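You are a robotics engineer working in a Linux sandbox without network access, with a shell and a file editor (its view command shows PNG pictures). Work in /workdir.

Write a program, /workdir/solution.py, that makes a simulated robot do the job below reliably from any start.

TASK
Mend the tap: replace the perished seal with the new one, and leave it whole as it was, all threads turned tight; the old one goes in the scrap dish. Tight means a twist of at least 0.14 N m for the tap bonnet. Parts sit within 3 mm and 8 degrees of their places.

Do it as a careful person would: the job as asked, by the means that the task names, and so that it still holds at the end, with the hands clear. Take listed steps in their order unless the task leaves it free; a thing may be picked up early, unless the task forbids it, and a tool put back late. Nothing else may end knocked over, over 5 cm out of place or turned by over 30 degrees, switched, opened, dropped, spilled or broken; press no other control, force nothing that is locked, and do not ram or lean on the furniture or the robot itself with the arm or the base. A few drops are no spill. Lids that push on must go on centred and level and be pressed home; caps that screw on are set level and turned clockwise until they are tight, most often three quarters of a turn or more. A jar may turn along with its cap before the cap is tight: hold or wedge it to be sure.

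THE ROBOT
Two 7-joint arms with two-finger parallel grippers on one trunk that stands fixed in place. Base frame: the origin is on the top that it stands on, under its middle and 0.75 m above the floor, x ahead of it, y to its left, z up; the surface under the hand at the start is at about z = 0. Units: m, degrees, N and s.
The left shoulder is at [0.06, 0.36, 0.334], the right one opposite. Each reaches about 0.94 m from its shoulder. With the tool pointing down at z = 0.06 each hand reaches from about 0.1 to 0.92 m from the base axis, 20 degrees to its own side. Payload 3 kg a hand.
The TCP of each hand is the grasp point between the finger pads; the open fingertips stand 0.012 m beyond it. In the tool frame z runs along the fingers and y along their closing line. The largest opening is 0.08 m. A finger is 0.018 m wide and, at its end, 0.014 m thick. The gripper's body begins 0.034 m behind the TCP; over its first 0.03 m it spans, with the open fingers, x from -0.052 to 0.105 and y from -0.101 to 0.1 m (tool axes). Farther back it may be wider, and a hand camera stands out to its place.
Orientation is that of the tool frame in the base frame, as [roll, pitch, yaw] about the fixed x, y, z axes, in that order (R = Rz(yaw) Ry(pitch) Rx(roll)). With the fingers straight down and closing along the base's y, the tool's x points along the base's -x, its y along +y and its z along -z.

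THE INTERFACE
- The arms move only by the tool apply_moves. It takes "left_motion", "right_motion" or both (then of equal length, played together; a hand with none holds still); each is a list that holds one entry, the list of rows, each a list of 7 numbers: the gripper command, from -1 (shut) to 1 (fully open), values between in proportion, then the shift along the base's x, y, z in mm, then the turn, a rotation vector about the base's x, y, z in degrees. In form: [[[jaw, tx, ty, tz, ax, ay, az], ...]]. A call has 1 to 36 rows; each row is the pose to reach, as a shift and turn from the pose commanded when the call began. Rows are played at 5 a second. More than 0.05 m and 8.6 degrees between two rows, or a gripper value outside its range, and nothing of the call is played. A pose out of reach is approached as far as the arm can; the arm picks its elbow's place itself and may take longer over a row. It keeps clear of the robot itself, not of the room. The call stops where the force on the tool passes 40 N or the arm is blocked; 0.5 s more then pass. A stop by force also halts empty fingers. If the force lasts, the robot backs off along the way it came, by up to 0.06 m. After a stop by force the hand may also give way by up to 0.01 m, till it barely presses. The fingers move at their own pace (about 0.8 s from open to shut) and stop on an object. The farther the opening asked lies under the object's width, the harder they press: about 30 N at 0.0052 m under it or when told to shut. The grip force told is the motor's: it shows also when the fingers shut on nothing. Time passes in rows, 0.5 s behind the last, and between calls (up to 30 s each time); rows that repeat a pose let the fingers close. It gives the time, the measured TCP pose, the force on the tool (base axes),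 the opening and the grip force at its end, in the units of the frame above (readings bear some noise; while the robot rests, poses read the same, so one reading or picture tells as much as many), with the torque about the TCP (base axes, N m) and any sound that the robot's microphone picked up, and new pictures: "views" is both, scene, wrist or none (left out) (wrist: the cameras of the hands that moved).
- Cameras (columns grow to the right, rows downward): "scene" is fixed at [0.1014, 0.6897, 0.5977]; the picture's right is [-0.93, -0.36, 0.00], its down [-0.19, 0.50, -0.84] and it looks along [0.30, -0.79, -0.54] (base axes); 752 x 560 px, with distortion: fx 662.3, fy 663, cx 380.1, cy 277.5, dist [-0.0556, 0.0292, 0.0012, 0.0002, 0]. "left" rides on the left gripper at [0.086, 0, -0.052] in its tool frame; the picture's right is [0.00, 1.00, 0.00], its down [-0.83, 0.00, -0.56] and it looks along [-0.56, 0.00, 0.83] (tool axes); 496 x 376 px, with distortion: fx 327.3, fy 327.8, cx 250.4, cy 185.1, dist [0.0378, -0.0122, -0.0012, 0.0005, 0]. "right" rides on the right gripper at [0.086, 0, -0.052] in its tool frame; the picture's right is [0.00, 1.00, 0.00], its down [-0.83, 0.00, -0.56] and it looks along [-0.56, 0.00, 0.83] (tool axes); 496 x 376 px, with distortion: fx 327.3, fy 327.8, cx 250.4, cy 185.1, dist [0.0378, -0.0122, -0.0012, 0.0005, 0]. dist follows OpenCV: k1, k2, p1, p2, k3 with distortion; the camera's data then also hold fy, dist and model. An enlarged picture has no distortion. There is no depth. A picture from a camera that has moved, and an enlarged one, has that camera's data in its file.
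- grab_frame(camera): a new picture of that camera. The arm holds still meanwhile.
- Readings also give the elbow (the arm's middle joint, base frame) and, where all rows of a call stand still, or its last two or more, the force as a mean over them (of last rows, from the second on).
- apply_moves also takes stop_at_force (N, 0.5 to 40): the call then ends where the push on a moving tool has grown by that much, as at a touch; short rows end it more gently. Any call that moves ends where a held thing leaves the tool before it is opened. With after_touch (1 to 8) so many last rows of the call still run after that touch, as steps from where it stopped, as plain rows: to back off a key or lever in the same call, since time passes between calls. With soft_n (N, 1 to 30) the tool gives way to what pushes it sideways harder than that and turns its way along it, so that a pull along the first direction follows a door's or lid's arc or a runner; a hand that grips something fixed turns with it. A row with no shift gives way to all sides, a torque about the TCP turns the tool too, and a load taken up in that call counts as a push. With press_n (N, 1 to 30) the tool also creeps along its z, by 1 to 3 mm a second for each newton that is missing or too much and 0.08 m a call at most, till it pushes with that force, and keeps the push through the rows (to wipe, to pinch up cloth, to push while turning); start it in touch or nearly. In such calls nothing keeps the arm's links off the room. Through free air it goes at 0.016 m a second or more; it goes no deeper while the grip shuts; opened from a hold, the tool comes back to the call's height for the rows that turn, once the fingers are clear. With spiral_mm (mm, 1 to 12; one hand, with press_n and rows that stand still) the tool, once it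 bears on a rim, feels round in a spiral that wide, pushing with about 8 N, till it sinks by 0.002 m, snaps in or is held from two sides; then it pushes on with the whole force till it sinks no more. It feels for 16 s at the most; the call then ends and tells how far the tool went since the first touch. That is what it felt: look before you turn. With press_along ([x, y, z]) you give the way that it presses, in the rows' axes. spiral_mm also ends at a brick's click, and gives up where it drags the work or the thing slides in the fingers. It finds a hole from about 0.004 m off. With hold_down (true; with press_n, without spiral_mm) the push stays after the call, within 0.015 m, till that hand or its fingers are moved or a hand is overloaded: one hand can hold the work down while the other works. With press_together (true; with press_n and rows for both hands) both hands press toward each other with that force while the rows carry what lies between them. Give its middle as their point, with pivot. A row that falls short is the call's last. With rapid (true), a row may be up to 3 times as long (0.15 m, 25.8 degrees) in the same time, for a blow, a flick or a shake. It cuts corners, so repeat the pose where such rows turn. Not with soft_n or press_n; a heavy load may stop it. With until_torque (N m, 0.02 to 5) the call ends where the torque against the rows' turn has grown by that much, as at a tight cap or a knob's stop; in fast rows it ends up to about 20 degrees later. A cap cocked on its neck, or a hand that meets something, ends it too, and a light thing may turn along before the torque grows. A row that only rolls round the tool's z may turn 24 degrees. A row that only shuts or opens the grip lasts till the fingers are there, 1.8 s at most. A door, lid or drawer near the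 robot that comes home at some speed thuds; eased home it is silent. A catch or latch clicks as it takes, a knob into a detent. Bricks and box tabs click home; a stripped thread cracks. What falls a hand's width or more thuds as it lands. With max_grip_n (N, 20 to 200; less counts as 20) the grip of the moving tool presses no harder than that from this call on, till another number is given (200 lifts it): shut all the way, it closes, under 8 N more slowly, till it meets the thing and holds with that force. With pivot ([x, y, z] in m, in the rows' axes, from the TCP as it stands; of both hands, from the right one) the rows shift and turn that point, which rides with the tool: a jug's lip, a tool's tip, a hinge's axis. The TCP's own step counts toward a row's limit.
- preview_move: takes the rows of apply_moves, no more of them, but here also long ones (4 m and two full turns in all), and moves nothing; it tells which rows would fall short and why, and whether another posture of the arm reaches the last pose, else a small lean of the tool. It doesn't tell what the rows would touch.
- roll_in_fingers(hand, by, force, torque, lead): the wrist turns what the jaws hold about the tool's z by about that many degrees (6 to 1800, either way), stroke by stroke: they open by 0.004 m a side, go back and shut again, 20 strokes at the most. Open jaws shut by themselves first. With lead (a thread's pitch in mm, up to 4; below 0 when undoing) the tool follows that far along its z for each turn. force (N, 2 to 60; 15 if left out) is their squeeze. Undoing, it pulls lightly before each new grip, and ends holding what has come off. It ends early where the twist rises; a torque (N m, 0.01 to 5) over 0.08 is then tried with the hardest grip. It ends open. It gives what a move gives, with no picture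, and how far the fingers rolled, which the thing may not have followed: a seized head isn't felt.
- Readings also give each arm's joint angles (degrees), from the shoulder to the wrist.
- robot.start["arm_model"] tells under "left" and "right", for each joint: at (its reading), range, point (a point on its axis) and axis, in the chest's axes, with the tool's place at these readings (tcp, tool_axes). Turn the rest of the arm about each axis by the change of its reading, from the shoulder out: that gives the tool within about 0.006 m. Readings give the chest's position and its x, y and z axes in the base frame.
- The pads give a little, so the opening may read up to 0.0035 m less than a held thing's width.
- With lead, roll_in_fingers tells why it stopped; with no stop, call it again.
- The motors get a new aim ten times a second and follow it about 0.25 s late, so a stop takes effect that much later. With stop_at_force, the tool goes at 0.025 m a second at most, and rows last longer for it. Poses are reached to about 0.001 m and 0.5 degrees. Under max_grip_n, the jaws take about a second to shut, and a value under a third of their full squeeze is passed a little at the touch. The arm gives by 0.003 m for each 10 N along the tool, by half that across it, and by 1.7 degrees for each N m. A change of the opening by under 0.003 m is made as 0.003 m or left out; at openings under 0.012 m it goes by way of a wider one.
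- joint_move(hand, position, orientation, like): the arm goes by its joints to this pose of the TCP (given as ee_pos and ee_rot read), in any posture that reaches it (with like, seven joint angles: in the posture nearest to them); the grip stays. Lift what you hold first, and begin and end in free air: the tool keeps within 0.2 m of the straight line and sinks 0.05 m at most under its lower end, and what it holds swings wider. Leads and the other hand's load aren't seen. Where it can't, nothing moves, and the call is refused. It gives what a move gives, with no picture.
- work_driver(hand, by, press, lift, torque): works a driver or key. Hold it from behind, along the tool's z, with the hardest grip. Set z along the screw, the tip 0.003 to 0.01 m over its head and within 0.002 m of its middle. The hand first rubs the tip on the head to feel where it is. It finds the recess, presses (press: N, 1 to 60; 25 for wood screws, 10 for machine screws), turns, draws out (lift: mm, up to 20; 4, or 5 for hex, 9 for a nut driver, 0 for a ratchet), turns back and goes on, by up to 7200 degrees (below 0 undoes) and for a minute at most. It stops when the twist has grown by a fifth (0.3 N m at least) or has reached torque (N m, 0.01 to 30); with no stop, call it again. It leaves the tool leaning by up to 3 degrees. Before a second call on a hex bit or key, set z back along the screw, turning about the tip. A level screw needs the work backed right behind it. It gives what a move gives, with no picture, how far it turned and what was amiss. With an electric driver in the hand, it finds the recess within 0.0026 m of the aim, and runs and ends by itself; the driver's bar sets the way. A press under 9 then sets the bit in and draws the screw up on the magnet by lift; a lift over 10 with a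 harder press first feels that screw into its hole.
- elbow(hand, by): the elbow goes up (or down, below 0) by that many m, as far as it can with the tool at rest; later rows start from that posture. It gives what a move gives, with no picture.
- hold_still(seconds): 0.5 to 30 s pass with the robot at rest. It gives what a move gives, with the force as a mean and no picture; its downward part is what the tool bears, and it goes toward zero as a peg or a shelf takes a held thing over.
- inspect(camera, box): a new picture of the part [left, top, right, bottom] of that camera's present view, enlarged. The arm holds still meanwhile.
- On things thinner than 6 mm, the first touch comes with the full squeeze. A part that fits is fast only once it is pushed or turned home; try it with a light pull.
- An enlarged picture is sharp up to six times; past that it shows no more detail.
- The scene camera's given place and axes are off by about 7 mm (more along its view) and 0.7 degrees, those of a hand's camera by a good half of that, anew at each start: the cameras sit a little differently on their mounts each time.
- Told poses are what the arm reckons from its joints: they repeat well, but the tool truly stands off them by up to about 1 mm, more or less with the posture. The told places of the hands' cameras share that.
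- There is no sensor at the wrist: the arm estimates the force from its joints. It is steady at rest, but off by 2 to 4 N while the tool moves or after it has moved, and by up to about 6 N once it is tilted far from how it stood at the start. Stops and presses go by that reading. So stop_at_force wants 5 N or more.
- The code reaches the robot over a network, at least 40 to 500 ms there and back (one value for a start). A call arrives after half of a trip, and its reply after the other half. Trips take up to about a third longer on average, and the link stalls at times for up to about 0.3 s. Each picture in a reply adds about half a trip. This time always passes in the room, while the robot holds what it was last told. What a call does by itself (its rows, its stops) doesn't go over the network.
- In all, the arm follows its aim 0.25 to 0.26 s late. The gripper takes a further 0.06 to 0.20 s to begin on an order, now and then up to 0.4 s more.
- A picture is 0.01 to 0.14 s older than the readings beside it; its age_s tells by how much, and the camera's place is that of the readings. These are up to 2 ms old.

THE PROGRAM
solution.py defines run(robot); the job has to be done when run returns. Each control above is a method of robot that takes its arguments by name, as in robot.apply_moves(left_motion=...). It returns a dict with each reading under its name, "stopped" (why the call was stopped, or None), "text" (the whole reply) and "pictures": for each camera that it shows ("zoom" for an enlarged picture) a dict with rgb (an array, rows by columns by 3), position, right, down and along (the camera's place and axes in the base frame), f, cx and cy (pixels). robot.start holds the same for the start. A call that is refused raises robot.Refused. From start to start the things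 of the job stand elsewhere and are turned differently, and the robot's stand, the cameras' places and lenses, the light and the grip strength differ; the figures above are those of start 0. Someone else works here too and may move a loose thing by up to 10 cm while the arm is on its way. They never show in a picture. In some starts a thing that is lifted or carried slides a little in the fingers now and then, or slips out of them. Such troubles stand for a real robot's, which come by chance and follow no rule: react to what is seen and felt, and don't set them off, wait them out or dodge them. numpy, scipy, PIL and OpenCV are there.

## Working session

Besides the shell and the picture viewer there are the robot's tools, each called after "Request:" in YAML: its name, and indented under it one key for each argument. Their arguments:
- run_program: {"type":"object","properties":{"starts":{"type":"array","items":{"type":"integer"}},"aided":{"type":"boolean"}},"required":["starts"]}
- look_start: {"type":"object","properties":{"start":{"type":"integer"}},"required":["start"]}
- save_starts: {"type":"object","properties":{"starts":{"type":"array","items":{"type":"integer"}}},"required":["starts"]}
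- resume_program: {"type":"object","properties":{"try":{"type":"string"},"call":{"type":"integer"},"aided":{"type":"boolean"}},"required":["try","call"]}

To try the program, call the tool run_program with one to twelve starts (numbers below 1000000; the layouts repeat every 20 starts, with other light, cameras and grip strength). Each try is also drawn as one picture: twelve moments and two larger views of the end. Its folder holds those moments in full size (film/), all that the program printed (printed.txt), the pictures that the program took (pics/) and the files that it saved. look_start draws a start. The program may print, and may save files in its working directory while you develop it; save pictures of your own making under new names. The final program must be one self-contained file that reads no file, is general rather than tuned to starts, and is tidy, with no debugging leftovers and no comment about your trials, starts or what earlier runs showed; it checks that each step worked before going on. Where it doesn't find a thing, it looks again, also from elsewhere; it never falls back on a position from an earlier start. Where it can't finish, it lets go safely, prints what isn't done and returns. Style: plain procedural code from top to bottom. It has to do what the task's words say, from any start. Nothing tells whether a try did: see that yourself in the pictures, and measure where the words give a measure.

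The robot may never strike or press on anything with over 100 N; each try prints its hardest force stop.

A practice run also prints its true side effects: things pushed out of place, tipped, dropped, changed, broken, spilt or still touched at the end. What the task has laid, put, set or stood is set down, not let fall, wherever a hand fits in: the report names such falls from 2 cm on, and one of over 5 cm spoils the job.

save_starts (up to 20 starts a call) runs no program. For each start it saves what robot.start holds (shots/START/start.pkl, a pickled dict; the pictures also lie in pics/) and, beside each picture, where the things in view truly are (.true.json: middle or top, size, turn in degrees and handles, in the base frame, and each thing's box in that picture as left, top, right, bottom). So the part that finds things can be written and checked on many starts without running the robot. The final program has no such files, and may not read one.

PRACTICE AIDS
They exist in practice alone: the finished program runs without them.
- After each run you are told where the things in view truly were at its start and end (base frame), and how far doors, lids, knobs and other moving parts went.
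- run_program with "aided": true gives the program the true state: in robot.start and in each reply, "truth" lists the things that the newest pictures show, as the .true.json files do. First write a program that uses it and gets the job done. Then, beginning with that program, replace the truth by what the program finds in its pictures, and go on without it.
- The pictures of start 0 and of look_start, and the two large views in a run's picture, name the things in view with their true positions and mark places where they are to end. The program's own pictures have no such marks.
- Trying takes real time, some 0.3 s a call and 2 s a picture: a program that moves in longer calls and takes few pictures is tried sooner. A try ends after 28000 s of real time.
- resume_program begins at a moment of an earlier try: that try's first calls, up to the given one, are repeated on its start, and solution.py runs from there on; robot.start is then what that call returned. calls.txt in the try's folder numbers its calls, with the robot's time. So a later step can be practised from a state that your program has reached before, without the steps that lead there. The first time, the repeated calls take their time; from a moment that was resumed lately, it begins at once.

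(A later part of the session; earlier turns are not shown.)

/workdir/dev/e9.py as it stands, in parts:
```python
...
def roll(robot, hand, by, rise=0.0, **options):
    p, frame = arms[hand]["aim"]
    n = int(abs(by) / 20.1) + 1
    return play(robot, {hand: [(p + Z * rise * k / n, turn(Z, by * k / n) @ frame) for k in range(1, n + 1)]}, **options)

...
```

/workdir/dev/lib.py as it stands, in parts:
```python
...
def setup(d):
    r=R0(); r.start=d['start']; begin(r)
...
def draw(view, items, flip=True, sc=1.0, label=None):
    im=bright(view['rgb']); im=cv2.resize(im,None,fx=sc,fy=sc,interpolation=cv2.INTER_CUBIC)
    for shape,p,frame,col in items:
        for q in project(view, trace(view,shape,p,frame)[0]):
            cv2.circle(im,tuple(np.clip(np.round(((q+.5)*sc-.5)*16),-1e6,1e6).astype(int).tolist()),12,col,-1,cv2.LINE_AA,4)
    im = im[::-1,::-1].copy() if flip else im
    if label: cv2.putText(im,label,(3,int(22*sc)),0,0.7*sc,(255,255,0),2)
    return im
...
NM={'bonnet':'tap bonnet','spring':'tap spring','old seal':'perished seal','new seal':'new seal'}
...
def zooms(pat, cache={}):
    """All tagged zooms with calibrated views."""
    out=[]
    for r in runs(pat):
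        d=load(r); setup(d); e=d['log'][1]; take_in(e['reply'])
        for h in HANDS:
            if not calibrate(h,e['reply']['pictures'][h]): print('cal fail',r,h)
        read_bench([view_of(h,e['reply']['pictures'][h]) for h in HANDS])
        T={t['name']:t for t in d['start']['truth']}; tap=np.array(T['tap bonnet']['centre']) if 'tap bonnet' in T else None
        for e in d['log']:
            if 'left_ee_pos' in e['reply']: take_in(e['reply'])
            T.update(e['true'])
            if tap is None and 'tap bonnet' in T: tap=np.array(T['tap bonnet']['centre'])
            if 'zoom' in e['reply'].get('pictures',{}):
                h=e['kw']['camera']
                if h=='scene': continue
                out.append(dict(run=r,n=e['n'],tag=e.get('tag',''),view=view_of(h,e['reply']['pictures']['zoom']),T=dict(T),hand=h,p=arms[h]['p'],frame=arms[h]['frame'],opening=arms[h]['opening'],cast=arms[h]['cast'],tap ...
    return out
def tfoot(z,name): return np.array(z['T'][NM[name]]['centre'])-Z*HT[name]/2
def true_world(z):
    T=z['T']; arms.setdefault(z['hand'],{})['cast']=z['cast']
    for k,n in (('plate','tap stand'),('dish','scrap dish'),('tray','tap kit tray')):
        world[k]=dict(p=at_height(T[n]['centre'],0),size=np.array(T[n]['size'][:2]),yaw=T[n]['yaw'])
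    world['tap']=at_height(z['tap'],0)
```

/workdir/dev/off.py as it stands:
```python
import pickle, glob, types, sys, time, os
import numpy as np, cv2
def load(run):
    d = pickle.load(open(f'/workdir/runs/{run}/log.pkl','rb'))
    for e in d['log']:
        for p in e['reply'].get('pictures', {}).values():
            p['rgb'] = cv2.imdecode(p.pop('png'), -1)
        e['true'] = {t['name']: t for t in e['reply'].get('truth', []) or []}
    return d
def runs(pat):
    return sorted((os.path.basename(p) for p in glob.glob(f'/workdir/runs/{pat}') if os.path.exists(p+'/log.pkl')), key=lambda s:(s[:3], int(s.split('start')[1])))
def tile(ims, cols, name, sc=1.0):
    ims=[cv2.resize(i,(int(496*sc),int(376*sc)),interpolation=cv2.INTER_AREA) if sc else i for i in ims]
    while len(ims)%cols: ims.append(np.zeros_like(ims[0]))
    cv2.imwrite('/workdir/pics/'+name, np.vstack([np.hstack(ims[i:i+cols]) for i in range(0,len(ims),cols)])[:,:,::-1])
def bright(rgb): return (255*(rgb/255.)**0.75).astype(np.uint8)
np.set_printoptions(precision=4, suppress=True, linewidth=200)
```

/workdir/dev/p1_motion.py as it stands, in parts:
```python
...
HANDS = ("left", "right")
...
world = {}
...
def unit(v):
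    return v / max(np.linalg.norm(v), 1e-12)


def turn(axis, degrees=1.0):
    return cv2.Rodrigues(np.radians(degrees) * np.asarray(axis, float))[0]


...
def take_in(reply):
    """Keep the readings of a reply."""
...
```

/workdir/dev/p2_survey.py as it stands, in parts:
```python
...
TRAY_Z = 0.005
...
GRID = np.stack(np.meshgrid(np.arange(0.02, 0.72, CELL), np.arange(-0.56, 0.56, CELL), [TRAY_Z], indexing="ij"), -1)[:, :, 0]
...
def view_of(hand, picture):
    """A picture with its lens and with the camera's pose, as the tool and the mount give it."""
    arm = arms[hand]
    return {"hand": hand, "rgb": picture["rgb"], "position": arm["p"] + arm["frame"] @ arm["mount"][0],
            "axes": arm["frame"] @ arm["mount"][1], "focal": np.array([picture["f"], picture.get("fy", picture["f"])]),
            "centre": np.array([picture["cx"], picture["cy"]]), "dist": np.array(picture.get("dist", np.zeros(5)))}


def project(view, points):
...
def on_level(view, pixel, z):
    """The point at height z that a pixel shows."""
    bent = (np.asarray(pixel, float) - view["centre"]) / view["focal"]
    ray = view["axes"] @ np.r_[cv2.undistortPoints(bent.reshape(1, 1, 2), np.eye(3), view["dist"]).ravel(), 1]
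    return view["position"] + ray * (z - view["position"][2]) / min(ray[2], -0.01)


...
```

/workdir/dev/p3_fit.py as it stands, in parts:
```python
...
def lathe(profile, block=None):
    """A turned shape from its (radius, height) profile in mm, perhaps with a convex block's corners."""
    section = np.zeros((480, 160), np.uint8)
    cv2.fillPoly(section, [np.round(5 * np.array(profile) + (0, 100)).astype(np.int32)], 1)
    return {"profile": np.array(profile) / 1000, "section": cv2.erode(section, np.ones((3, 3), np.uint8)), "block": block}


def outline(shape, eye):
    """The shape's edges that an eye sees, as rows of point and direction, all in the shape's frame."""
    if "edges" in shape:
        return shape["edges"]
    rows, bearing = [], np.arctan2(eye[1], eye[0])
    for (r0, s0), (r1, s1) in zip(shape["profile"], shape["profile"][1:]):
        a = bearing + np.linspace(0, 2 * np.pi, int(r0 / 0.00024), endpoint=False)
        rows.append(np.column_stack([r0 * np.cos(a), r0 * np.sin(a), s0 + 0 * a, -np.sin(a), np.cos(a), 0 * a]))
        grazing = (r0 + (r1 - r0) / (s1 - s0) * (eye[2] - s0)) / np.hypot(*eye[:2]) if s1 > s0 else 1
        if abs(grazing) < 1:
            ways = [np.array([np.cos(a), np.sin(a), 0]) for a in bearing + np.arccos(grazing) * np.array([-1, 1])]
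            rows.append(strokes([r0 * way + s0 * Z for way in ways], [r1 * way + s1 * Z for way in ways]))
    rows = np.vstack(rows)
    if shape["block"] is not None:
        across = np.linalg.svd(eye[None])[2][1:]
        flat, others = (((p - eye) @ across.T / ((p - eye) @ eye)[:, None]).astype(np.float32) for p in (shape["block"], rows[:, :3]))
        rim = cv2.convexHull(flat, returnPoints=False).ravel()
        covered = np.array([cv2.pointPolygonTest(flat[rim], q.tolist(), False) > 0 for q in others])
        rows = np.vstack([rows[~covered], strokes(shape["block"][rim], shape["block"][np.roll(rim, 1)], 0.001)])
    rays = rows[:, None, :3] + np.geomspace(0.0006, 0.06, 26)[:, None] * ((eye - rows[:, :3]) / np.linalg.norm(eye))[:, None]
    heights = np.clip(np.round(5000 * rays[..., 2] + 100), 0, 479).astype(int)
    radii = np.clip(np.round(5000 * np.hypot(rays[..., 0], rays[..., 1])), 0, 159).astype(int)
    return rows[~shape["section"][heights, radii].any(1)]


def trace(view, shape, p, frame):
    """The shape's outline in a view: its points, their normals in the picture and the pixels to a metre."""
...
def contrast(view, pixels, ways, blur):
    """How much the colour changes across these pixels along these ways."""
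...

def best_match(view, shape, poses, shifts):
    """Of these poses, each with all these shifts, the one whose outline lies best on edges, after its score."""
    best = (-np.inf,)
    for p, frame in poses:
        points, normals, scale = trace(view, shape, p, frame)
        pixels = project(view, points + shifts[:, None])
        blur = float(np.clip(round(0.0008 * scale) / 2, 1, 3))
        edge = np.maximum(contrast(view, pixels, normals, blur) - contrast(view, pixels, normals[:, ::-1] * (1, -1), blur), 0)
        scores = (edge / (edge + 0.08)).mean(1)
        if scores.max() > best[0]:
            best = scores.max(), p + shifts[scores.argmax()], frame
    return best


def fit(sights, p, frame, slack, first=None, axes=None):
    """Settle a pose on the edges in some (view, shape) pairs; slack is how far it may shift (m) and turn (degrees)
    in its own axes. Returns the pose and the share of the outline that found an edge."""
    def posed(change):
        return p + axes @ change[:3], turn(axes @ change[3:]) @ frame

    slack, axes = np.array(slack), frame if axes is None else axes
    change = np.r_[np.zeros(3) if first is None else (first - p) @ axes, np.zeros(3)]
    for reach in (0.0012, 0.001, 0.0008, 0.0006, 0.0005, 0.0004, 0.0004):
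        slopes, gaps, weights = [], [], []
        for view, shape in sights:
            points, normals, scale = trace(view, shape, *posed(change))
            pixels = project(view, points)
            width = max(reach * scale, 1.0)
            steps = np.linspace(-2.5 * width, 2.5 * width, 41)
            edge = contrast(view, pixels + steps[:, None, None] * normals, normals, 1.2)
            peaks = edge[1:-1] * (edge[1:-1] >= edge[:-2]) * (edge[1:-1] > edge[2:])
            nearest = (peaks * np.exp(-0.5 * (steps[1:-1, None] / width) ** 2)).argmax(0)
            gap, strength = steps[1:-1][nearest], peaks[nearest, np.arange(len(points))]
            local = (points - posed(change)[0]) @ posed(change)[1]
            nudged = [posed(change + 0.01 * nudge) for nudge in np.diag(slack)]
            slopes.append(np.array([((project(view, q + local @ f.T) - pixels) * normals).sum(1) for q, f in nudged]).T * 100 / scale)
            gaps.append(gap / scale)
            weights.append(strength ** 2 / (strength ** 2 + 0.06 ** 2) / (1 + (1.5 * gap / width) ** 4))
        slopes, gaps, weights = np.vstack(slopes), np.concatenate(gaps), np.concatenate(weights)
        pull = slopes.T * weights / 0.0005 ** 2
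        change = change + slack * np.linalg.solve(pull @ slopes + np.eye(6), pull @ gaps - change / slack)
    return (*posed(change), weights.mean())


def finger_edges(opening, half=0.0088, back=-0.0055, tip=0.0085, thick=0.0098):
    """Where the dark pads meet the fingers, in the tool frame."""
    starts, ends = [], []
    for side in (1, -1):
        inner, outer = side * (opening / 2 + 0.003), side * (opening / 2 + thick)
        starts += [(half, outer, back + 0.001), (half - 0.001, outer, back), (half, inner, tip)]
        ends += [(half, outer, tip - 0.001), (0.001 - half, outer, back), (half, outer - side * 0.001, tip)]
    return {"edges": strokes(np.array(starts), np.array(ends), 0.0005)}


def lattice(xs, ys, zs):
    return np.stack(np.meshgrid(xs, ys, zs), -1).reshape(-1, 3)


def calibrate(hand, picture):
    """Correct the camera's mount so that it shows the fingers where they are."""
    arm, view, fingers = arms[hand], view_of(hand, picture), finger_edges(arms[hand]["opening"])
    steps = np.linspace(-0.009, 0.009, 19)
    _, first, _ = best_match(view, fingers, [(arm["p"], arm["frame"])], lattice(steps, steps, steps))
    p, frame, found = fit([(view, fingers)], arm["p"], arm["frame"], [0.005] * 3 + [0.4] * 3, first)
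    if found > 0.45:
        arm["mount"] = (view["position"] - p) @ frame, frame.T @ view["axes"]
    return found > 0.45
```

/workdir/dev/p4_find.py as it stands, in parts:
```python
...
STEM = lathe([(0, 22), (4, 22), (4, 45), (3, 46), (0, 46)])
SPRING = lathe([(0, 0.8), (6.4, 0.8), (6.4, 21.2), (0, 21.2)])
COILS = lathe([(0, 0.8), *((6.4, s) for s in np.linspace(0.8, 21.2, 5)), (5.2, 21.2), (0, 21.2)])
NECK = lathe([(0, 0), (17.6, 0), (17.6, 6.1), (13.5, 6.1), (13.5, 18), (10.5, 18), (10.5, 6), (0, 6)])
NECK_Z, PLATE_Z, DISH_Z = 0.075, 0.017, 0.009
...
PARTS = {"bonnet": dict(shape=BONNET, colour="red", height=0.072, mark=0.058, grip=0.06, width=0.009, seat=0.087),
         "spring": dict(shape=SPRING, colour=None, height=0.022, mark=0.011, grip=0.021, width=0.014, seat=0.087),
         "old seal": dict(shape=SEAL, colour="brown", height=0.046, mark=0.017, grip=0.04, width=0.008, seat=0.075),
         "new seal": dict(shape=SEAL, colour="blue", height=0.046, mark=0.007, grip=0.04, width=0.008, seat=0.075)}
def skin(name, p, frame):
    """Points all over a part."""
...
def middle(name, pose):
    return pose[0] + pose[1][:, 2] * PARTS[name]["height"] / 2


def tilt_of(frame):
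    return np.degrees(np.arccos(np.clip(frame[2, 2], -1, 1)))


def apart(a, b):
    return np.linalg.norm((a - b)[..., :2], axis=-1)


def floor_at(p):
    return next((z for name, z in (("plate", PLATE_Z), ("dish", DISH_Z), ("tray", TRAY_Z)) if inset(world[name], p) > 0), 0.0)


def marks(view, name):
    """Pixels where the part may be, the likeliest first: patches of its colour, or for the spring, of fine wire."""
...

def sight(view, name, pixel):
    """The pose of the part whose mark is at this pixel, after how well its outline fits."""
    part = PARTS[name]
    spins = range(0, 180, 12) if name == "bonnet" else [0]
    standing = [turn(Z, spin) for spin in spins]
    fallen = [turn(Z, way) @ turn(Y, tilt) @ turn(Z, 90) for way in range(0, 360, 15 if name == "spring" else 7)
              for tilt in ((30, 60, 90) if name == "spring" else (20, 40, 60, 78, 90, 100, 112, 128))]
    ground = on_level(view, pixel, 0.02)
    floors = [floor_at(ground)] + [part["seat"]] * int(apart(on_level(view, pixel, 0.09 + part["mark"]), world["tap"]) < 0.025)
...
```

View /workdir/pics/m.png

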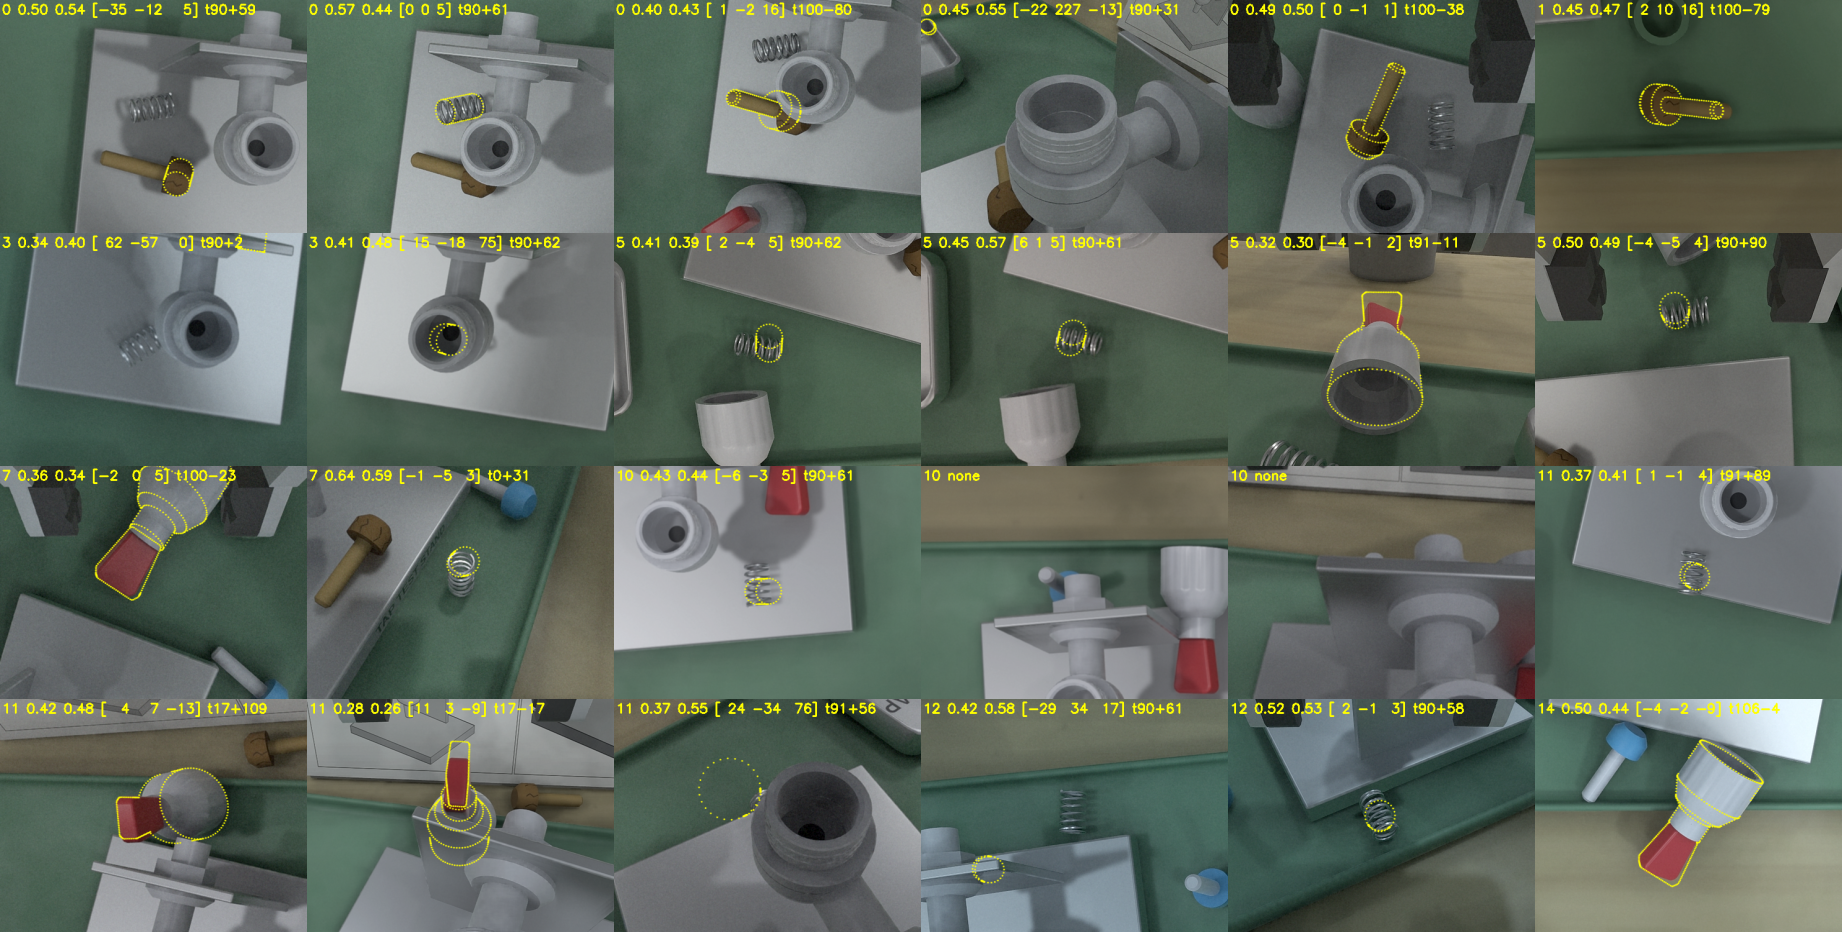

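```bash
cd /workdir/dev && python3 - <<'EOF'
s=open('p3_fit.py').read()
s=s.replace('''        covered = np.array([cv2.pointPolygonTest(flat[rim], q.tolist(), False) > 0 for q in others])
''','''        sides, offsets = flat[np.roll(rim, 1)] - flat[rim], others[:, None] - flat[rim]
        covered = (sides[:, 0] * offsets[..., 1] < sides[:, 1] * offsets[..., 0]).all(1)
''')
a=s.index('def best_match'); b=s.index('def fit(')
s=s[:a]+'''def match_edges(view, shape, p, frame, shifts):
    """The score and the place of the shift that lays the shape's outline best on edges."""
    points, normals, scale = trace(view, shape, p, frame)
    points, normals = points[::1 + len(points) // 150], normals[::1 + len(points) // 150]
    pixels = project(view, points + shifts[:, None])
    blur = float(np.clip(round(0.001 * scale) / 2, 1, 3))
    edge = np.maximum(contrast(view, pixels, normals, blur) - contrast(view, pixels, normals[:, ::-1] * (1, -1), blur), 0)
    scores = (edge / (edge + 0.08)).mean(1)
    return scores.max(), p + shifts[scores.argmax()]


'''+s[b:]
s=s.replace('''    _, first, _ = best_match(view, fingers, [(arm["p"], arm["frame"])], lattice(steps, steps, steps))''','''    first = match_edges(view, fingers, arm["p"], arm["frame"], lattice(steps, steps, steps))[1]''')
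open('p3_fit.py','w').write(s)
s=open('p4_find.py').read()
s=s.replace('''COILS = lathe([(0, 0.8), *((6.4, s) for s in np.linspace(0.8, 21.2, 5)), (5.2, 21.2), (0, 21.2)])
''','''WIRE = np.array([turn(Z, 360 * t) @ (0.00585, 0, np.interp(t, [0, 1, 6, 7], [0.0005, 0.0016, 0.0204, 0.0215]))
                 for t in np.linspace(0, 7, 141)])
''').replace("SPRING = lathe([(0, 0.8), (6.4, 0.8), (6.4, 21.2), (0, 21.2)])","SPRING = lathe([(0, 0), (7, 0), (7, 22), (0, 22)])")
a=s.index('def sight')
s=s[:a]+'''def match_wire(view, p, frame, slack):
    """The score and the place, at most slack away, at which the spring's wire best explains what stands out."""
    scale = view["focal"][0] / max((p - view["position"]) @ view["axes"][:, 2], 0.05)
    if "wire" not in view:
        smooth = cv2.GaussianBlur(view["rgb"], (0, 0), 0.8)
        odd = np.log((smooth + 20.0) / (cv2.medianBlur(smooth, min(int(0.018 * scale), 120) | 1) + 20.0))
        odd = np.abs(odd.mean(2)) + 4 * odd.std(2)
        odd = (odd / (odd + 0.3)).astype(np.float32)
        view["wire"] = cv2.GaussianBlur(odd, (0, 0), 0.0003 * scale) - 0.7 * cv2.GaussianBlur(odd, (0, 0), 0.003 * scale)
    centre, half, reach = p + 0.011 * frame[:, 2], int(0.017 * scale), int(slack * scale)
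    pixel = project(view, centre)
    patch = cv2.getRectSubPix(view["wire"], (2 * (half + reach) + 1,) * 2, np.clip(pixel, 0, 1000).tolist())
    best = (0, p)
    for spin in range(0, 360, 60):
        drawn = np.zeros((2 * half + 1,) * 2, np.uint8)
        path = project(view, p + WIRE @ (frame @ turn(Z, spin)).T) - pixel + half
        cv2.polylines(drawn, [np.round(16 * path).astype(np.int32)], False, 255, max(1, round(0.0008 * scale)), cv2.LINE_AA, 4)
        drawn = drawn.astype(np.float32)
        drawn = cv2.GaussianBlur(drawn, (0, 0), 0.0004 * scale) - 0.7 * cv2.GaussianBlur(drawn, (0, 0), 0.003 * scale)
        _, score, _, corner = cv2.minMaxLoc(cv2.matchTemplate(patch, drawn, cv2.TM_CCOEFF_NORMED))
        if score > best[0]:
            best = score, p + on_level(view, pixel + corner - reach, centre[2]) - centre
    return best


def attitudes(name):
    """The ways in which a part may lie, the commoner ones first, each lot with its handicap."""
    def lot(tilts, spin=90, step=7, full=360):
        return [turn(Z, way) @ turn(Y, tilt) @ turn(Z, spin) for way in range(0, full, step) for tilt in tilts]

    if name == "spring":
        return [(0, [np.eye(3)]), (0, lot([90], step=10, full=180)), (0.1, lot([30, 60], step=20))]
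    if name == "bonnet":
        return [(0, lot([0], step=12, full=180)), (0.01, lot([100]) + lot([91], spin=0)), (0.05, lot([15, 35, 60, 78, 90, 112]))]
    return [(0, [np.eye(3)]), (0.01, lot([100])), (0.05, lot([15, 35, 60, 78, 90, 112, 128, 145]))]


def lay(view, name, pixel, frame):
    """The score and the place of a part in this attitude, with its mark near this pixel."""
    part = PARTS[name]
    rise = -skin(name, -part["mark"] * frame[:, 2], frame)[:, 2].min()
    ground = on_level(view, pixel, TRAY_Z + rise)
    floors = [floor_at(ground)] + [part["seat"]] * int(apart(on_level(view, pixel, part["seat"] + rise), world["tap"]) < 0.025)
    places = [on_level(view, pixel, floor + rise) - part["mark"] * frame[:, 2] for floor in floors]
    if name == "spring":
        return max((match_wire(view, p, frame, 0.009) for p in places), key=lambda found: found[0])
    steps, depths = np.linspace(-0.004, 0.004, 9), [-0.005, 0, 0.005, 0.011] if view["position"][2] < 0.3 else [0]
    shifts = lattice(steps, steps, depths) @ np.vstack([view["axes"].T[:2], unit(view["position"] - ground)])
    return max((match_edges(view, part["shape"], p, frame, shifts) for p in places), key=lambda found: found[0])


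def sight(views, name, near):
    """The pose of the part that these views show nearest to a point, or None."""
    seen = [(view, min(pixels, key=lambda pixel: np.linalg.norm(pixel - project(view, near))))
            for view in views for pixels in [marks(view, name)[:4]] if pixels]
    best, pose = 0.0, None
    for handicap, frames in attitudes(name):
        if not seen or best > 0.56:
            break
        for frame in frames:
            scores, places = zip(*(lay(view, name, pixel, frame) for view, pixel in seen))
            score = (np.mean(scores) + max(scores)) / 2 - handicap
            if score > best:
                best, pose, clearest = score, (places[np.argmax(scores)], frame), seen[np.argmax(scores)][0]
    world["score"] = best
    if pose is None or name == "spring":
        return pose
    sights, upright = [(clearest, PARTS[name]["shape"])], tilt_of(pose[1]) < 1
    slack = [0.01, 0.01, 0.004 if clearest["position"][2] < 0.3 else 1e-5, *[0.01 if upright else 3] * 2, 5]
    for _ in range(2):
        pose = fit(sights, *pose, slack, axes=np.eye(3))[:2]
    if upright and abs(floor_at(pose[0]) - pose[0][2]) < 0.0025:
        foot = on_level(clearest, project(clearest, pose[0]), floor_at(pose[0]))
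        pose = fit(sights, foot, pose[1], [0.01, 0.01, 1e-5, 0.01, 0.01, 5])[:2]
    return pose
'''
open('p4_find.py','w').write(s)
EOF
cat > t11.py <<'EOF'
from lib import *
from multiprocessing import Pool
cv2.setNumThreads(1)
A=[z for z in pickle.load(open('/tmp/z011b.pkl','rb')) if z['tag'].split()[0] in sys.argv[1] and z['tag'].split(' ',1)[1] in sys.argv[2]]
G={}
for z in A: G.setdefault((z['run'],z['tag']),[]).append(z)
Zs=list(G.values())
def one(i):
    zs=Zs[i]; z=zs[0]; name=z['tag'].split(' ',1)[1]; [true_world(y) for y in zs]; vs=[dict(y['view']) for y in zs]; v=vs[0]; T=z['T'][NM[name]]; t=time.time()
    pose=sight(vs,name,np.array(T['centre'])); s=world['score']; t=time.time()-t
    if not pose: return i,None,draw(v,[],label=z['run'][9:]+' none')
    e=1000*(middle(name,pose)-T['centre']); tt=T['tilt']; te=tilt_of(pose[1])-tt; fp=0
    if name=='spring':
        te=min(abs(te),abs(180-tilt_of(pose[1])-tt))
        for m in marks(v,name)[:4]:
            if np.linalg.norm(m-project(v,np.array(T['centre'])))>70: sight(vs,name,on_level(v,m,.02)); fp=max(fp,world['score'])
    return i,np.r_[s,np.hypot(*e[:2]),e[2],te,t,fp],draw(v,[(PARTS[name]['shape'],*pose,(255,255,0))],label=f"{z['run'][9:]} {s:.2f} {e.round().astype(int)} t{tt}{te:+.0f}")
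with Pool(2) as P: O=P.map(one,range(len(Zs)))
res={}; ims=[]
for i,a,im in O:
    near=Zs[i][0]['tag'].startswith('near')
    bad=a is None or a[1]>(2.5 if near else 8) or abs(a[2])>(3 if near else 7) or abs(a[3])>(10 if near else 22)
    if bad: ims.append(im)
    else: res.setdefault(Zs[i][0]['tag'],[]).append(a)
for k,a in res.items():
    a=np.array(a); print(f'{k:14}',len(a),'med',np.median(a,0).round(2),'low',np.sort(a[:,0])[:4].round(2),'max',np.abs(a).max(0)[1:].round(2))
print('bad',len(ims),'of',len(O))
if ims: tile(ims[:18],6,'m.png',.62)
EOF
export OMP_NUM_THREADS=1 OPENBLAS_NUM_THREADS=1; time python3 t11.py near,far 'bonnet,spring,old seal,new seal'
```

```text
far bonnet     11 med [ 0.53  2.08  1.75 -0.42  6.63  0.  ] low [0.31 0.38 0.41 0.48] max [ 6.18  4.3  17.   10.18  0.  ]
far spring     11 med [0.57 2.65 0.   0.   1.02 0.47] low [0.45 0.46 0.5  0.57] max [6.92 0.   1.   5.86 0.56]
far old seal   12 med [ 0.49  2.32  0.01 -0.01  4.51  0.  ] low [0.38 0.45 0.45 0.46] max [4.71 1.84 6.79 8.86 0.  ]
far new seal   12 med [0.56 2.29 0.   0.   3.59 0.  ] low [0.47 0.54 0.54 0.54] max [5.71 2.01 0.7  7.08 0.  ]
near bonnet    9 med [ 0.45  1.03  0.83 -0.4   6.37  0.  ] low [0.35 0.38 0.4  0.41] max [1.8  1.57 5.29 9.74 0.  ]
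near old seal  9 med [ 0.5   0.7  -1.04 -0.27  5.37  0.  ] low [0.4  0.42 0.44 0.47] max [1.6  1.95 1.18 7.35 0.  ]
near new seal  11 med [0.53 0.51 0.27 0.16 4.7  0.  ] low [0.42 0.49 0.51 0.51] max [2.34 1.4  1.27 7.51 0.  ]
near spring    6 med [0.65 1.11 0.   0.   0.59 0.47] low [0.34 0.37 0.63 0.67] max [1.65 0.   0.   1.49 0.53]
bad 11 of 92
real	4m18.876s
user	6m0.860s
sys	0m1.556s
```

View /workdir/pics/m.png

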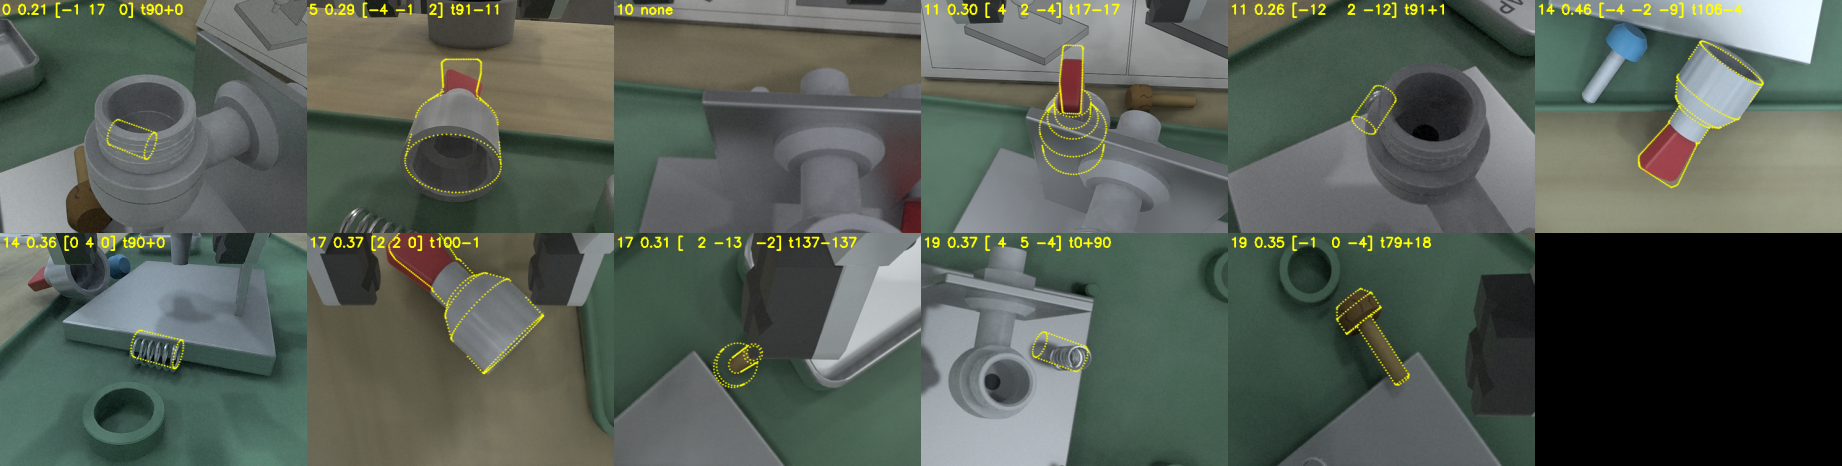

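```bash
cd /workdir/dev && python3 - <<'EOF'
s=open('p4_find.py').read()
s=s.replace('- 0.7 * cv2.GaussianBlur(odd, (0, 0), 0.003 * scale)','- HP[0] * cv2.GaussianBlur(odd, (0, 0), HP[1] * scale)').replace('- 0.7 * cv2.GaussianBlur(drawn, (0, 0), 0.003 * scale)','- HP[0] * cv2.GaussianBlur(drawn, (0, 0), HP[1] * scale)').replace('range(0, 360, 60)','range(0, 360, 40)').replace('odd = np.abs(odd.mean(2)) + 4 * odd.std(2)','odd = np.maximum(odd.mean(2), -HP[2] * odd.mean(2)) + HP[3] * odd.std(2)')
s=s.replace('''    floors = [floor_at(ground)] + [part["seat"]] * int(apart(on_level(view, pixel, part["seat"] + rise), world["tap"]) < 0.025)
''','''    floors = {floor_at(on_level(view, pixel, z + rise)) for z in (0, PLATE_Z)}
    if apart(on_level(view, pixel, part["seat"] + rise), world["tap"]) < 0.025:
        floors.add(part["seat"])
''')
open('p4_find.py','w').write(s)
EOF
cat > t12.py <<'EOF'
from lib import *
import lib
from multiprocessing import Pool
cv2.setNumThreads(1)
if not os.path.exists('/tmp/z008.pkl'): pickle.dump(zooms('008*'),open('/tmp/z008.pkl','wb'))
A=[z for z in pickle.load(open('/tmp/z011b.pkl','rb')) if z['tag'] in('far spring','near spring','tile spring') and (z['run'][9:],z['tag'][:4],z['hand'][0]) not in (('0','near','r'),('11','near','r'),('3','far ','r'),('3','tile','r'))]
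B=[z for z in pickle.load(open('/tmp/z008.pkl','rb')) if z['tag'] in('done spring','pick spring') and tfoot(z,'spring')[2]<.05 and apart(tfoot(z,'spring'),z['p'])<.02][::2]
def one(hp):
    lib.HP=hp; tp=[];fp=[];bad=[];E=[]
    for z in A+B:
        true_world(z); v=dict(z['view']); T=z['T']['tap spring']; c=np.array(T['centre'])
        if not z['tag'].startswith('tile'):
            pose=sight([v],'spring',c); e=middle('spring',pose)-c
            ok=np.linalg.norm(e)<(.008 if z['tag'][0]=='f' else .0025) and abs(tilt_of(pose[1])-T['tilt'])<10
            tp.append(world['score']) if ok else bad.append(z['run'][9:]+z['tag'][0])
            if z['run'][:3]=='008': E.append(1000*e@z['frame'])
        for m in marks(v,'spring')[:2]:
            if apart(on_level(v,m,.02),c)>.025: sight([v],'spring',on_level(v,m,.02)); fp.append(world['score'])
    return f"{hp} tp {np.sort(tp)[:6].round(2)} med {np.median(tp):.2f} fp {np.sort(fp)[::-1][:5].round(2)} med {np.median(fp):.2f} bad {bad} {np.mean(E,0)[:2].round(2)} {np.std(E,0)[:2].round(2)}"
with Pool(2) as P: print('\n'.join(P.map(one,eval(sys.argv[1]))))
EOF
export OMP_NUM_THREADS=1 OPENBLAS_NUM_THREADS=1; time python3 t12.py '[(1,.0015,1,4),(1,.001,1,4),(1,.0015,.4,4),(1,.0015,.4,8)]'
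```

```text
(1, 0.0015, 1, 4) tp [0.23 0.27 0.28 0.32 0.33 0.33] med 0.43 fp [0.28 0.28 0.27 0.27 0.27] med 0.22 bad ['1f', '1f', '1n', '5n', '14n'] [-0.82 -0.03] [0.46 0.66]
(1, 0.001, 1, 4) tp [0.23 0.25 0.25 0.27 0.29 0.29] med 0.40 fp [0.26 0.26 0.25 0.25 0.25] med 0.21 bad ['1f', '1f', '1n', '5n'] [-0.82 -0.06] [0.46 0.67]
(1, 0.0015, 0.4, 4) tp [0.24 0.26 0.29 0.31 0.35 0.37] med 0.54 fp [0.3  0.29 0.29 0.27 0.27] med 0.22 bad ['1f', '1f', '1n', '14n'] [-0.79 -0.03] [0.41 0.69]
(1, 0.0015, 0.4, 8) tp [0.27 0.3  0.3  0.32 0.36 0.37] med 0.54 fp [0.29 0.26 0.26 0.26 0.25] med 0.21 bad ['1f', '1f', '1n', '14n'] [-0.76 -0.03] [0.42 0.68]
real	5m8.791s
user	7m19.424s
sys	0m1.538s
```

```bash
cd /workdir/dev && python3 - <<'EOF'
s=open('p4_find.py').read()
s=s.replace('- HP[0] * cv2.GaussianBlur(odd, (0, 0), HP[1] * scale)','- cv2.GaussianBlur(odd, (0, 0), 0.0015 * scale)').replace('- HP[0] * cv2.GaussianBlur(drawn, (0, 0), HP[1] * scale)','- cv2.GaussianBlur(drawn, (0, 0), 0.0015 * scale)').replace('-HP[2] *','-0.4 *').replace('HP[3] *','8 *')
s=s.replace('[0.0005, 0.0016, 0.0204, 0.0215]','[0.001, 0.0021, 0.0209, 0.022]')
s=s.replace('NECK = lathe([(0, 0), (17.6, 0), (17.6, 6.1), (13.5, 6.1), (13.5, 18), (10.5, 18), (10.5, 6), (0, 6)])','NECK = lathe([(0, -0.6), (17.6, -0.6), (17.6, 5.5), (13.5, 5.5), (13.5, 17.4), (10.5, 17.4), (10.5, 5.4), (0, 5.4)])')
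open('p4_find.py','w').write(s)
s=open('p3_fit.py').read()
s=s.replace('def finger_edges(opening, half=0.0088, back=-0.0055, tip=0.0085, thick=0.0098):','def finger_edges(opening):').replace('''    starts, ends = [], []
    for side''','''    half, back, tip = 0.0087, -0.0049, 0.0091
    starts, ends = [], []
    for side''').replace('opening / 2 + thick','opening / 2 + 0.0098')
open('p3_fit.py','w').write(s)
EOF
cat > t2.py <<'EOF'
from lib import *
ims=[]; seen=set()
for r in runs('008*')+runs('011*'):
    if r[4:] in seen: continue
    seen.add(r[4:])
    d=load(r); setup(d); e=d['log'][1]; take_in(e['reply'])
    for h in HANDS: calibrate(h,e['reply']['pictures'][h])
    vs=[view_of(h,e['reply']['pictures'][h]) for h in HANDS]
    P=[cv2.remap(v['rgb'][:282],project(v,GRID).astype(np.float32),None,cv2.INTER_LINEAR) for v in vs]
    im=bright(np.where((GRID[...,1]>0)[...,None],P[0],P[1]))[::-1,::-1][60:].copy()
    cv2.putText(im,r[9:],(3,20),0,0.7,(255,255,0),2); ims.append(cv2.resize(im,None,fx=.72,fy=.72,interpolation=cv2.INTER_AREA))
tile(ims,4,'m.png',0)
EOF
python3 t2.py
```

```text
(no output)
```

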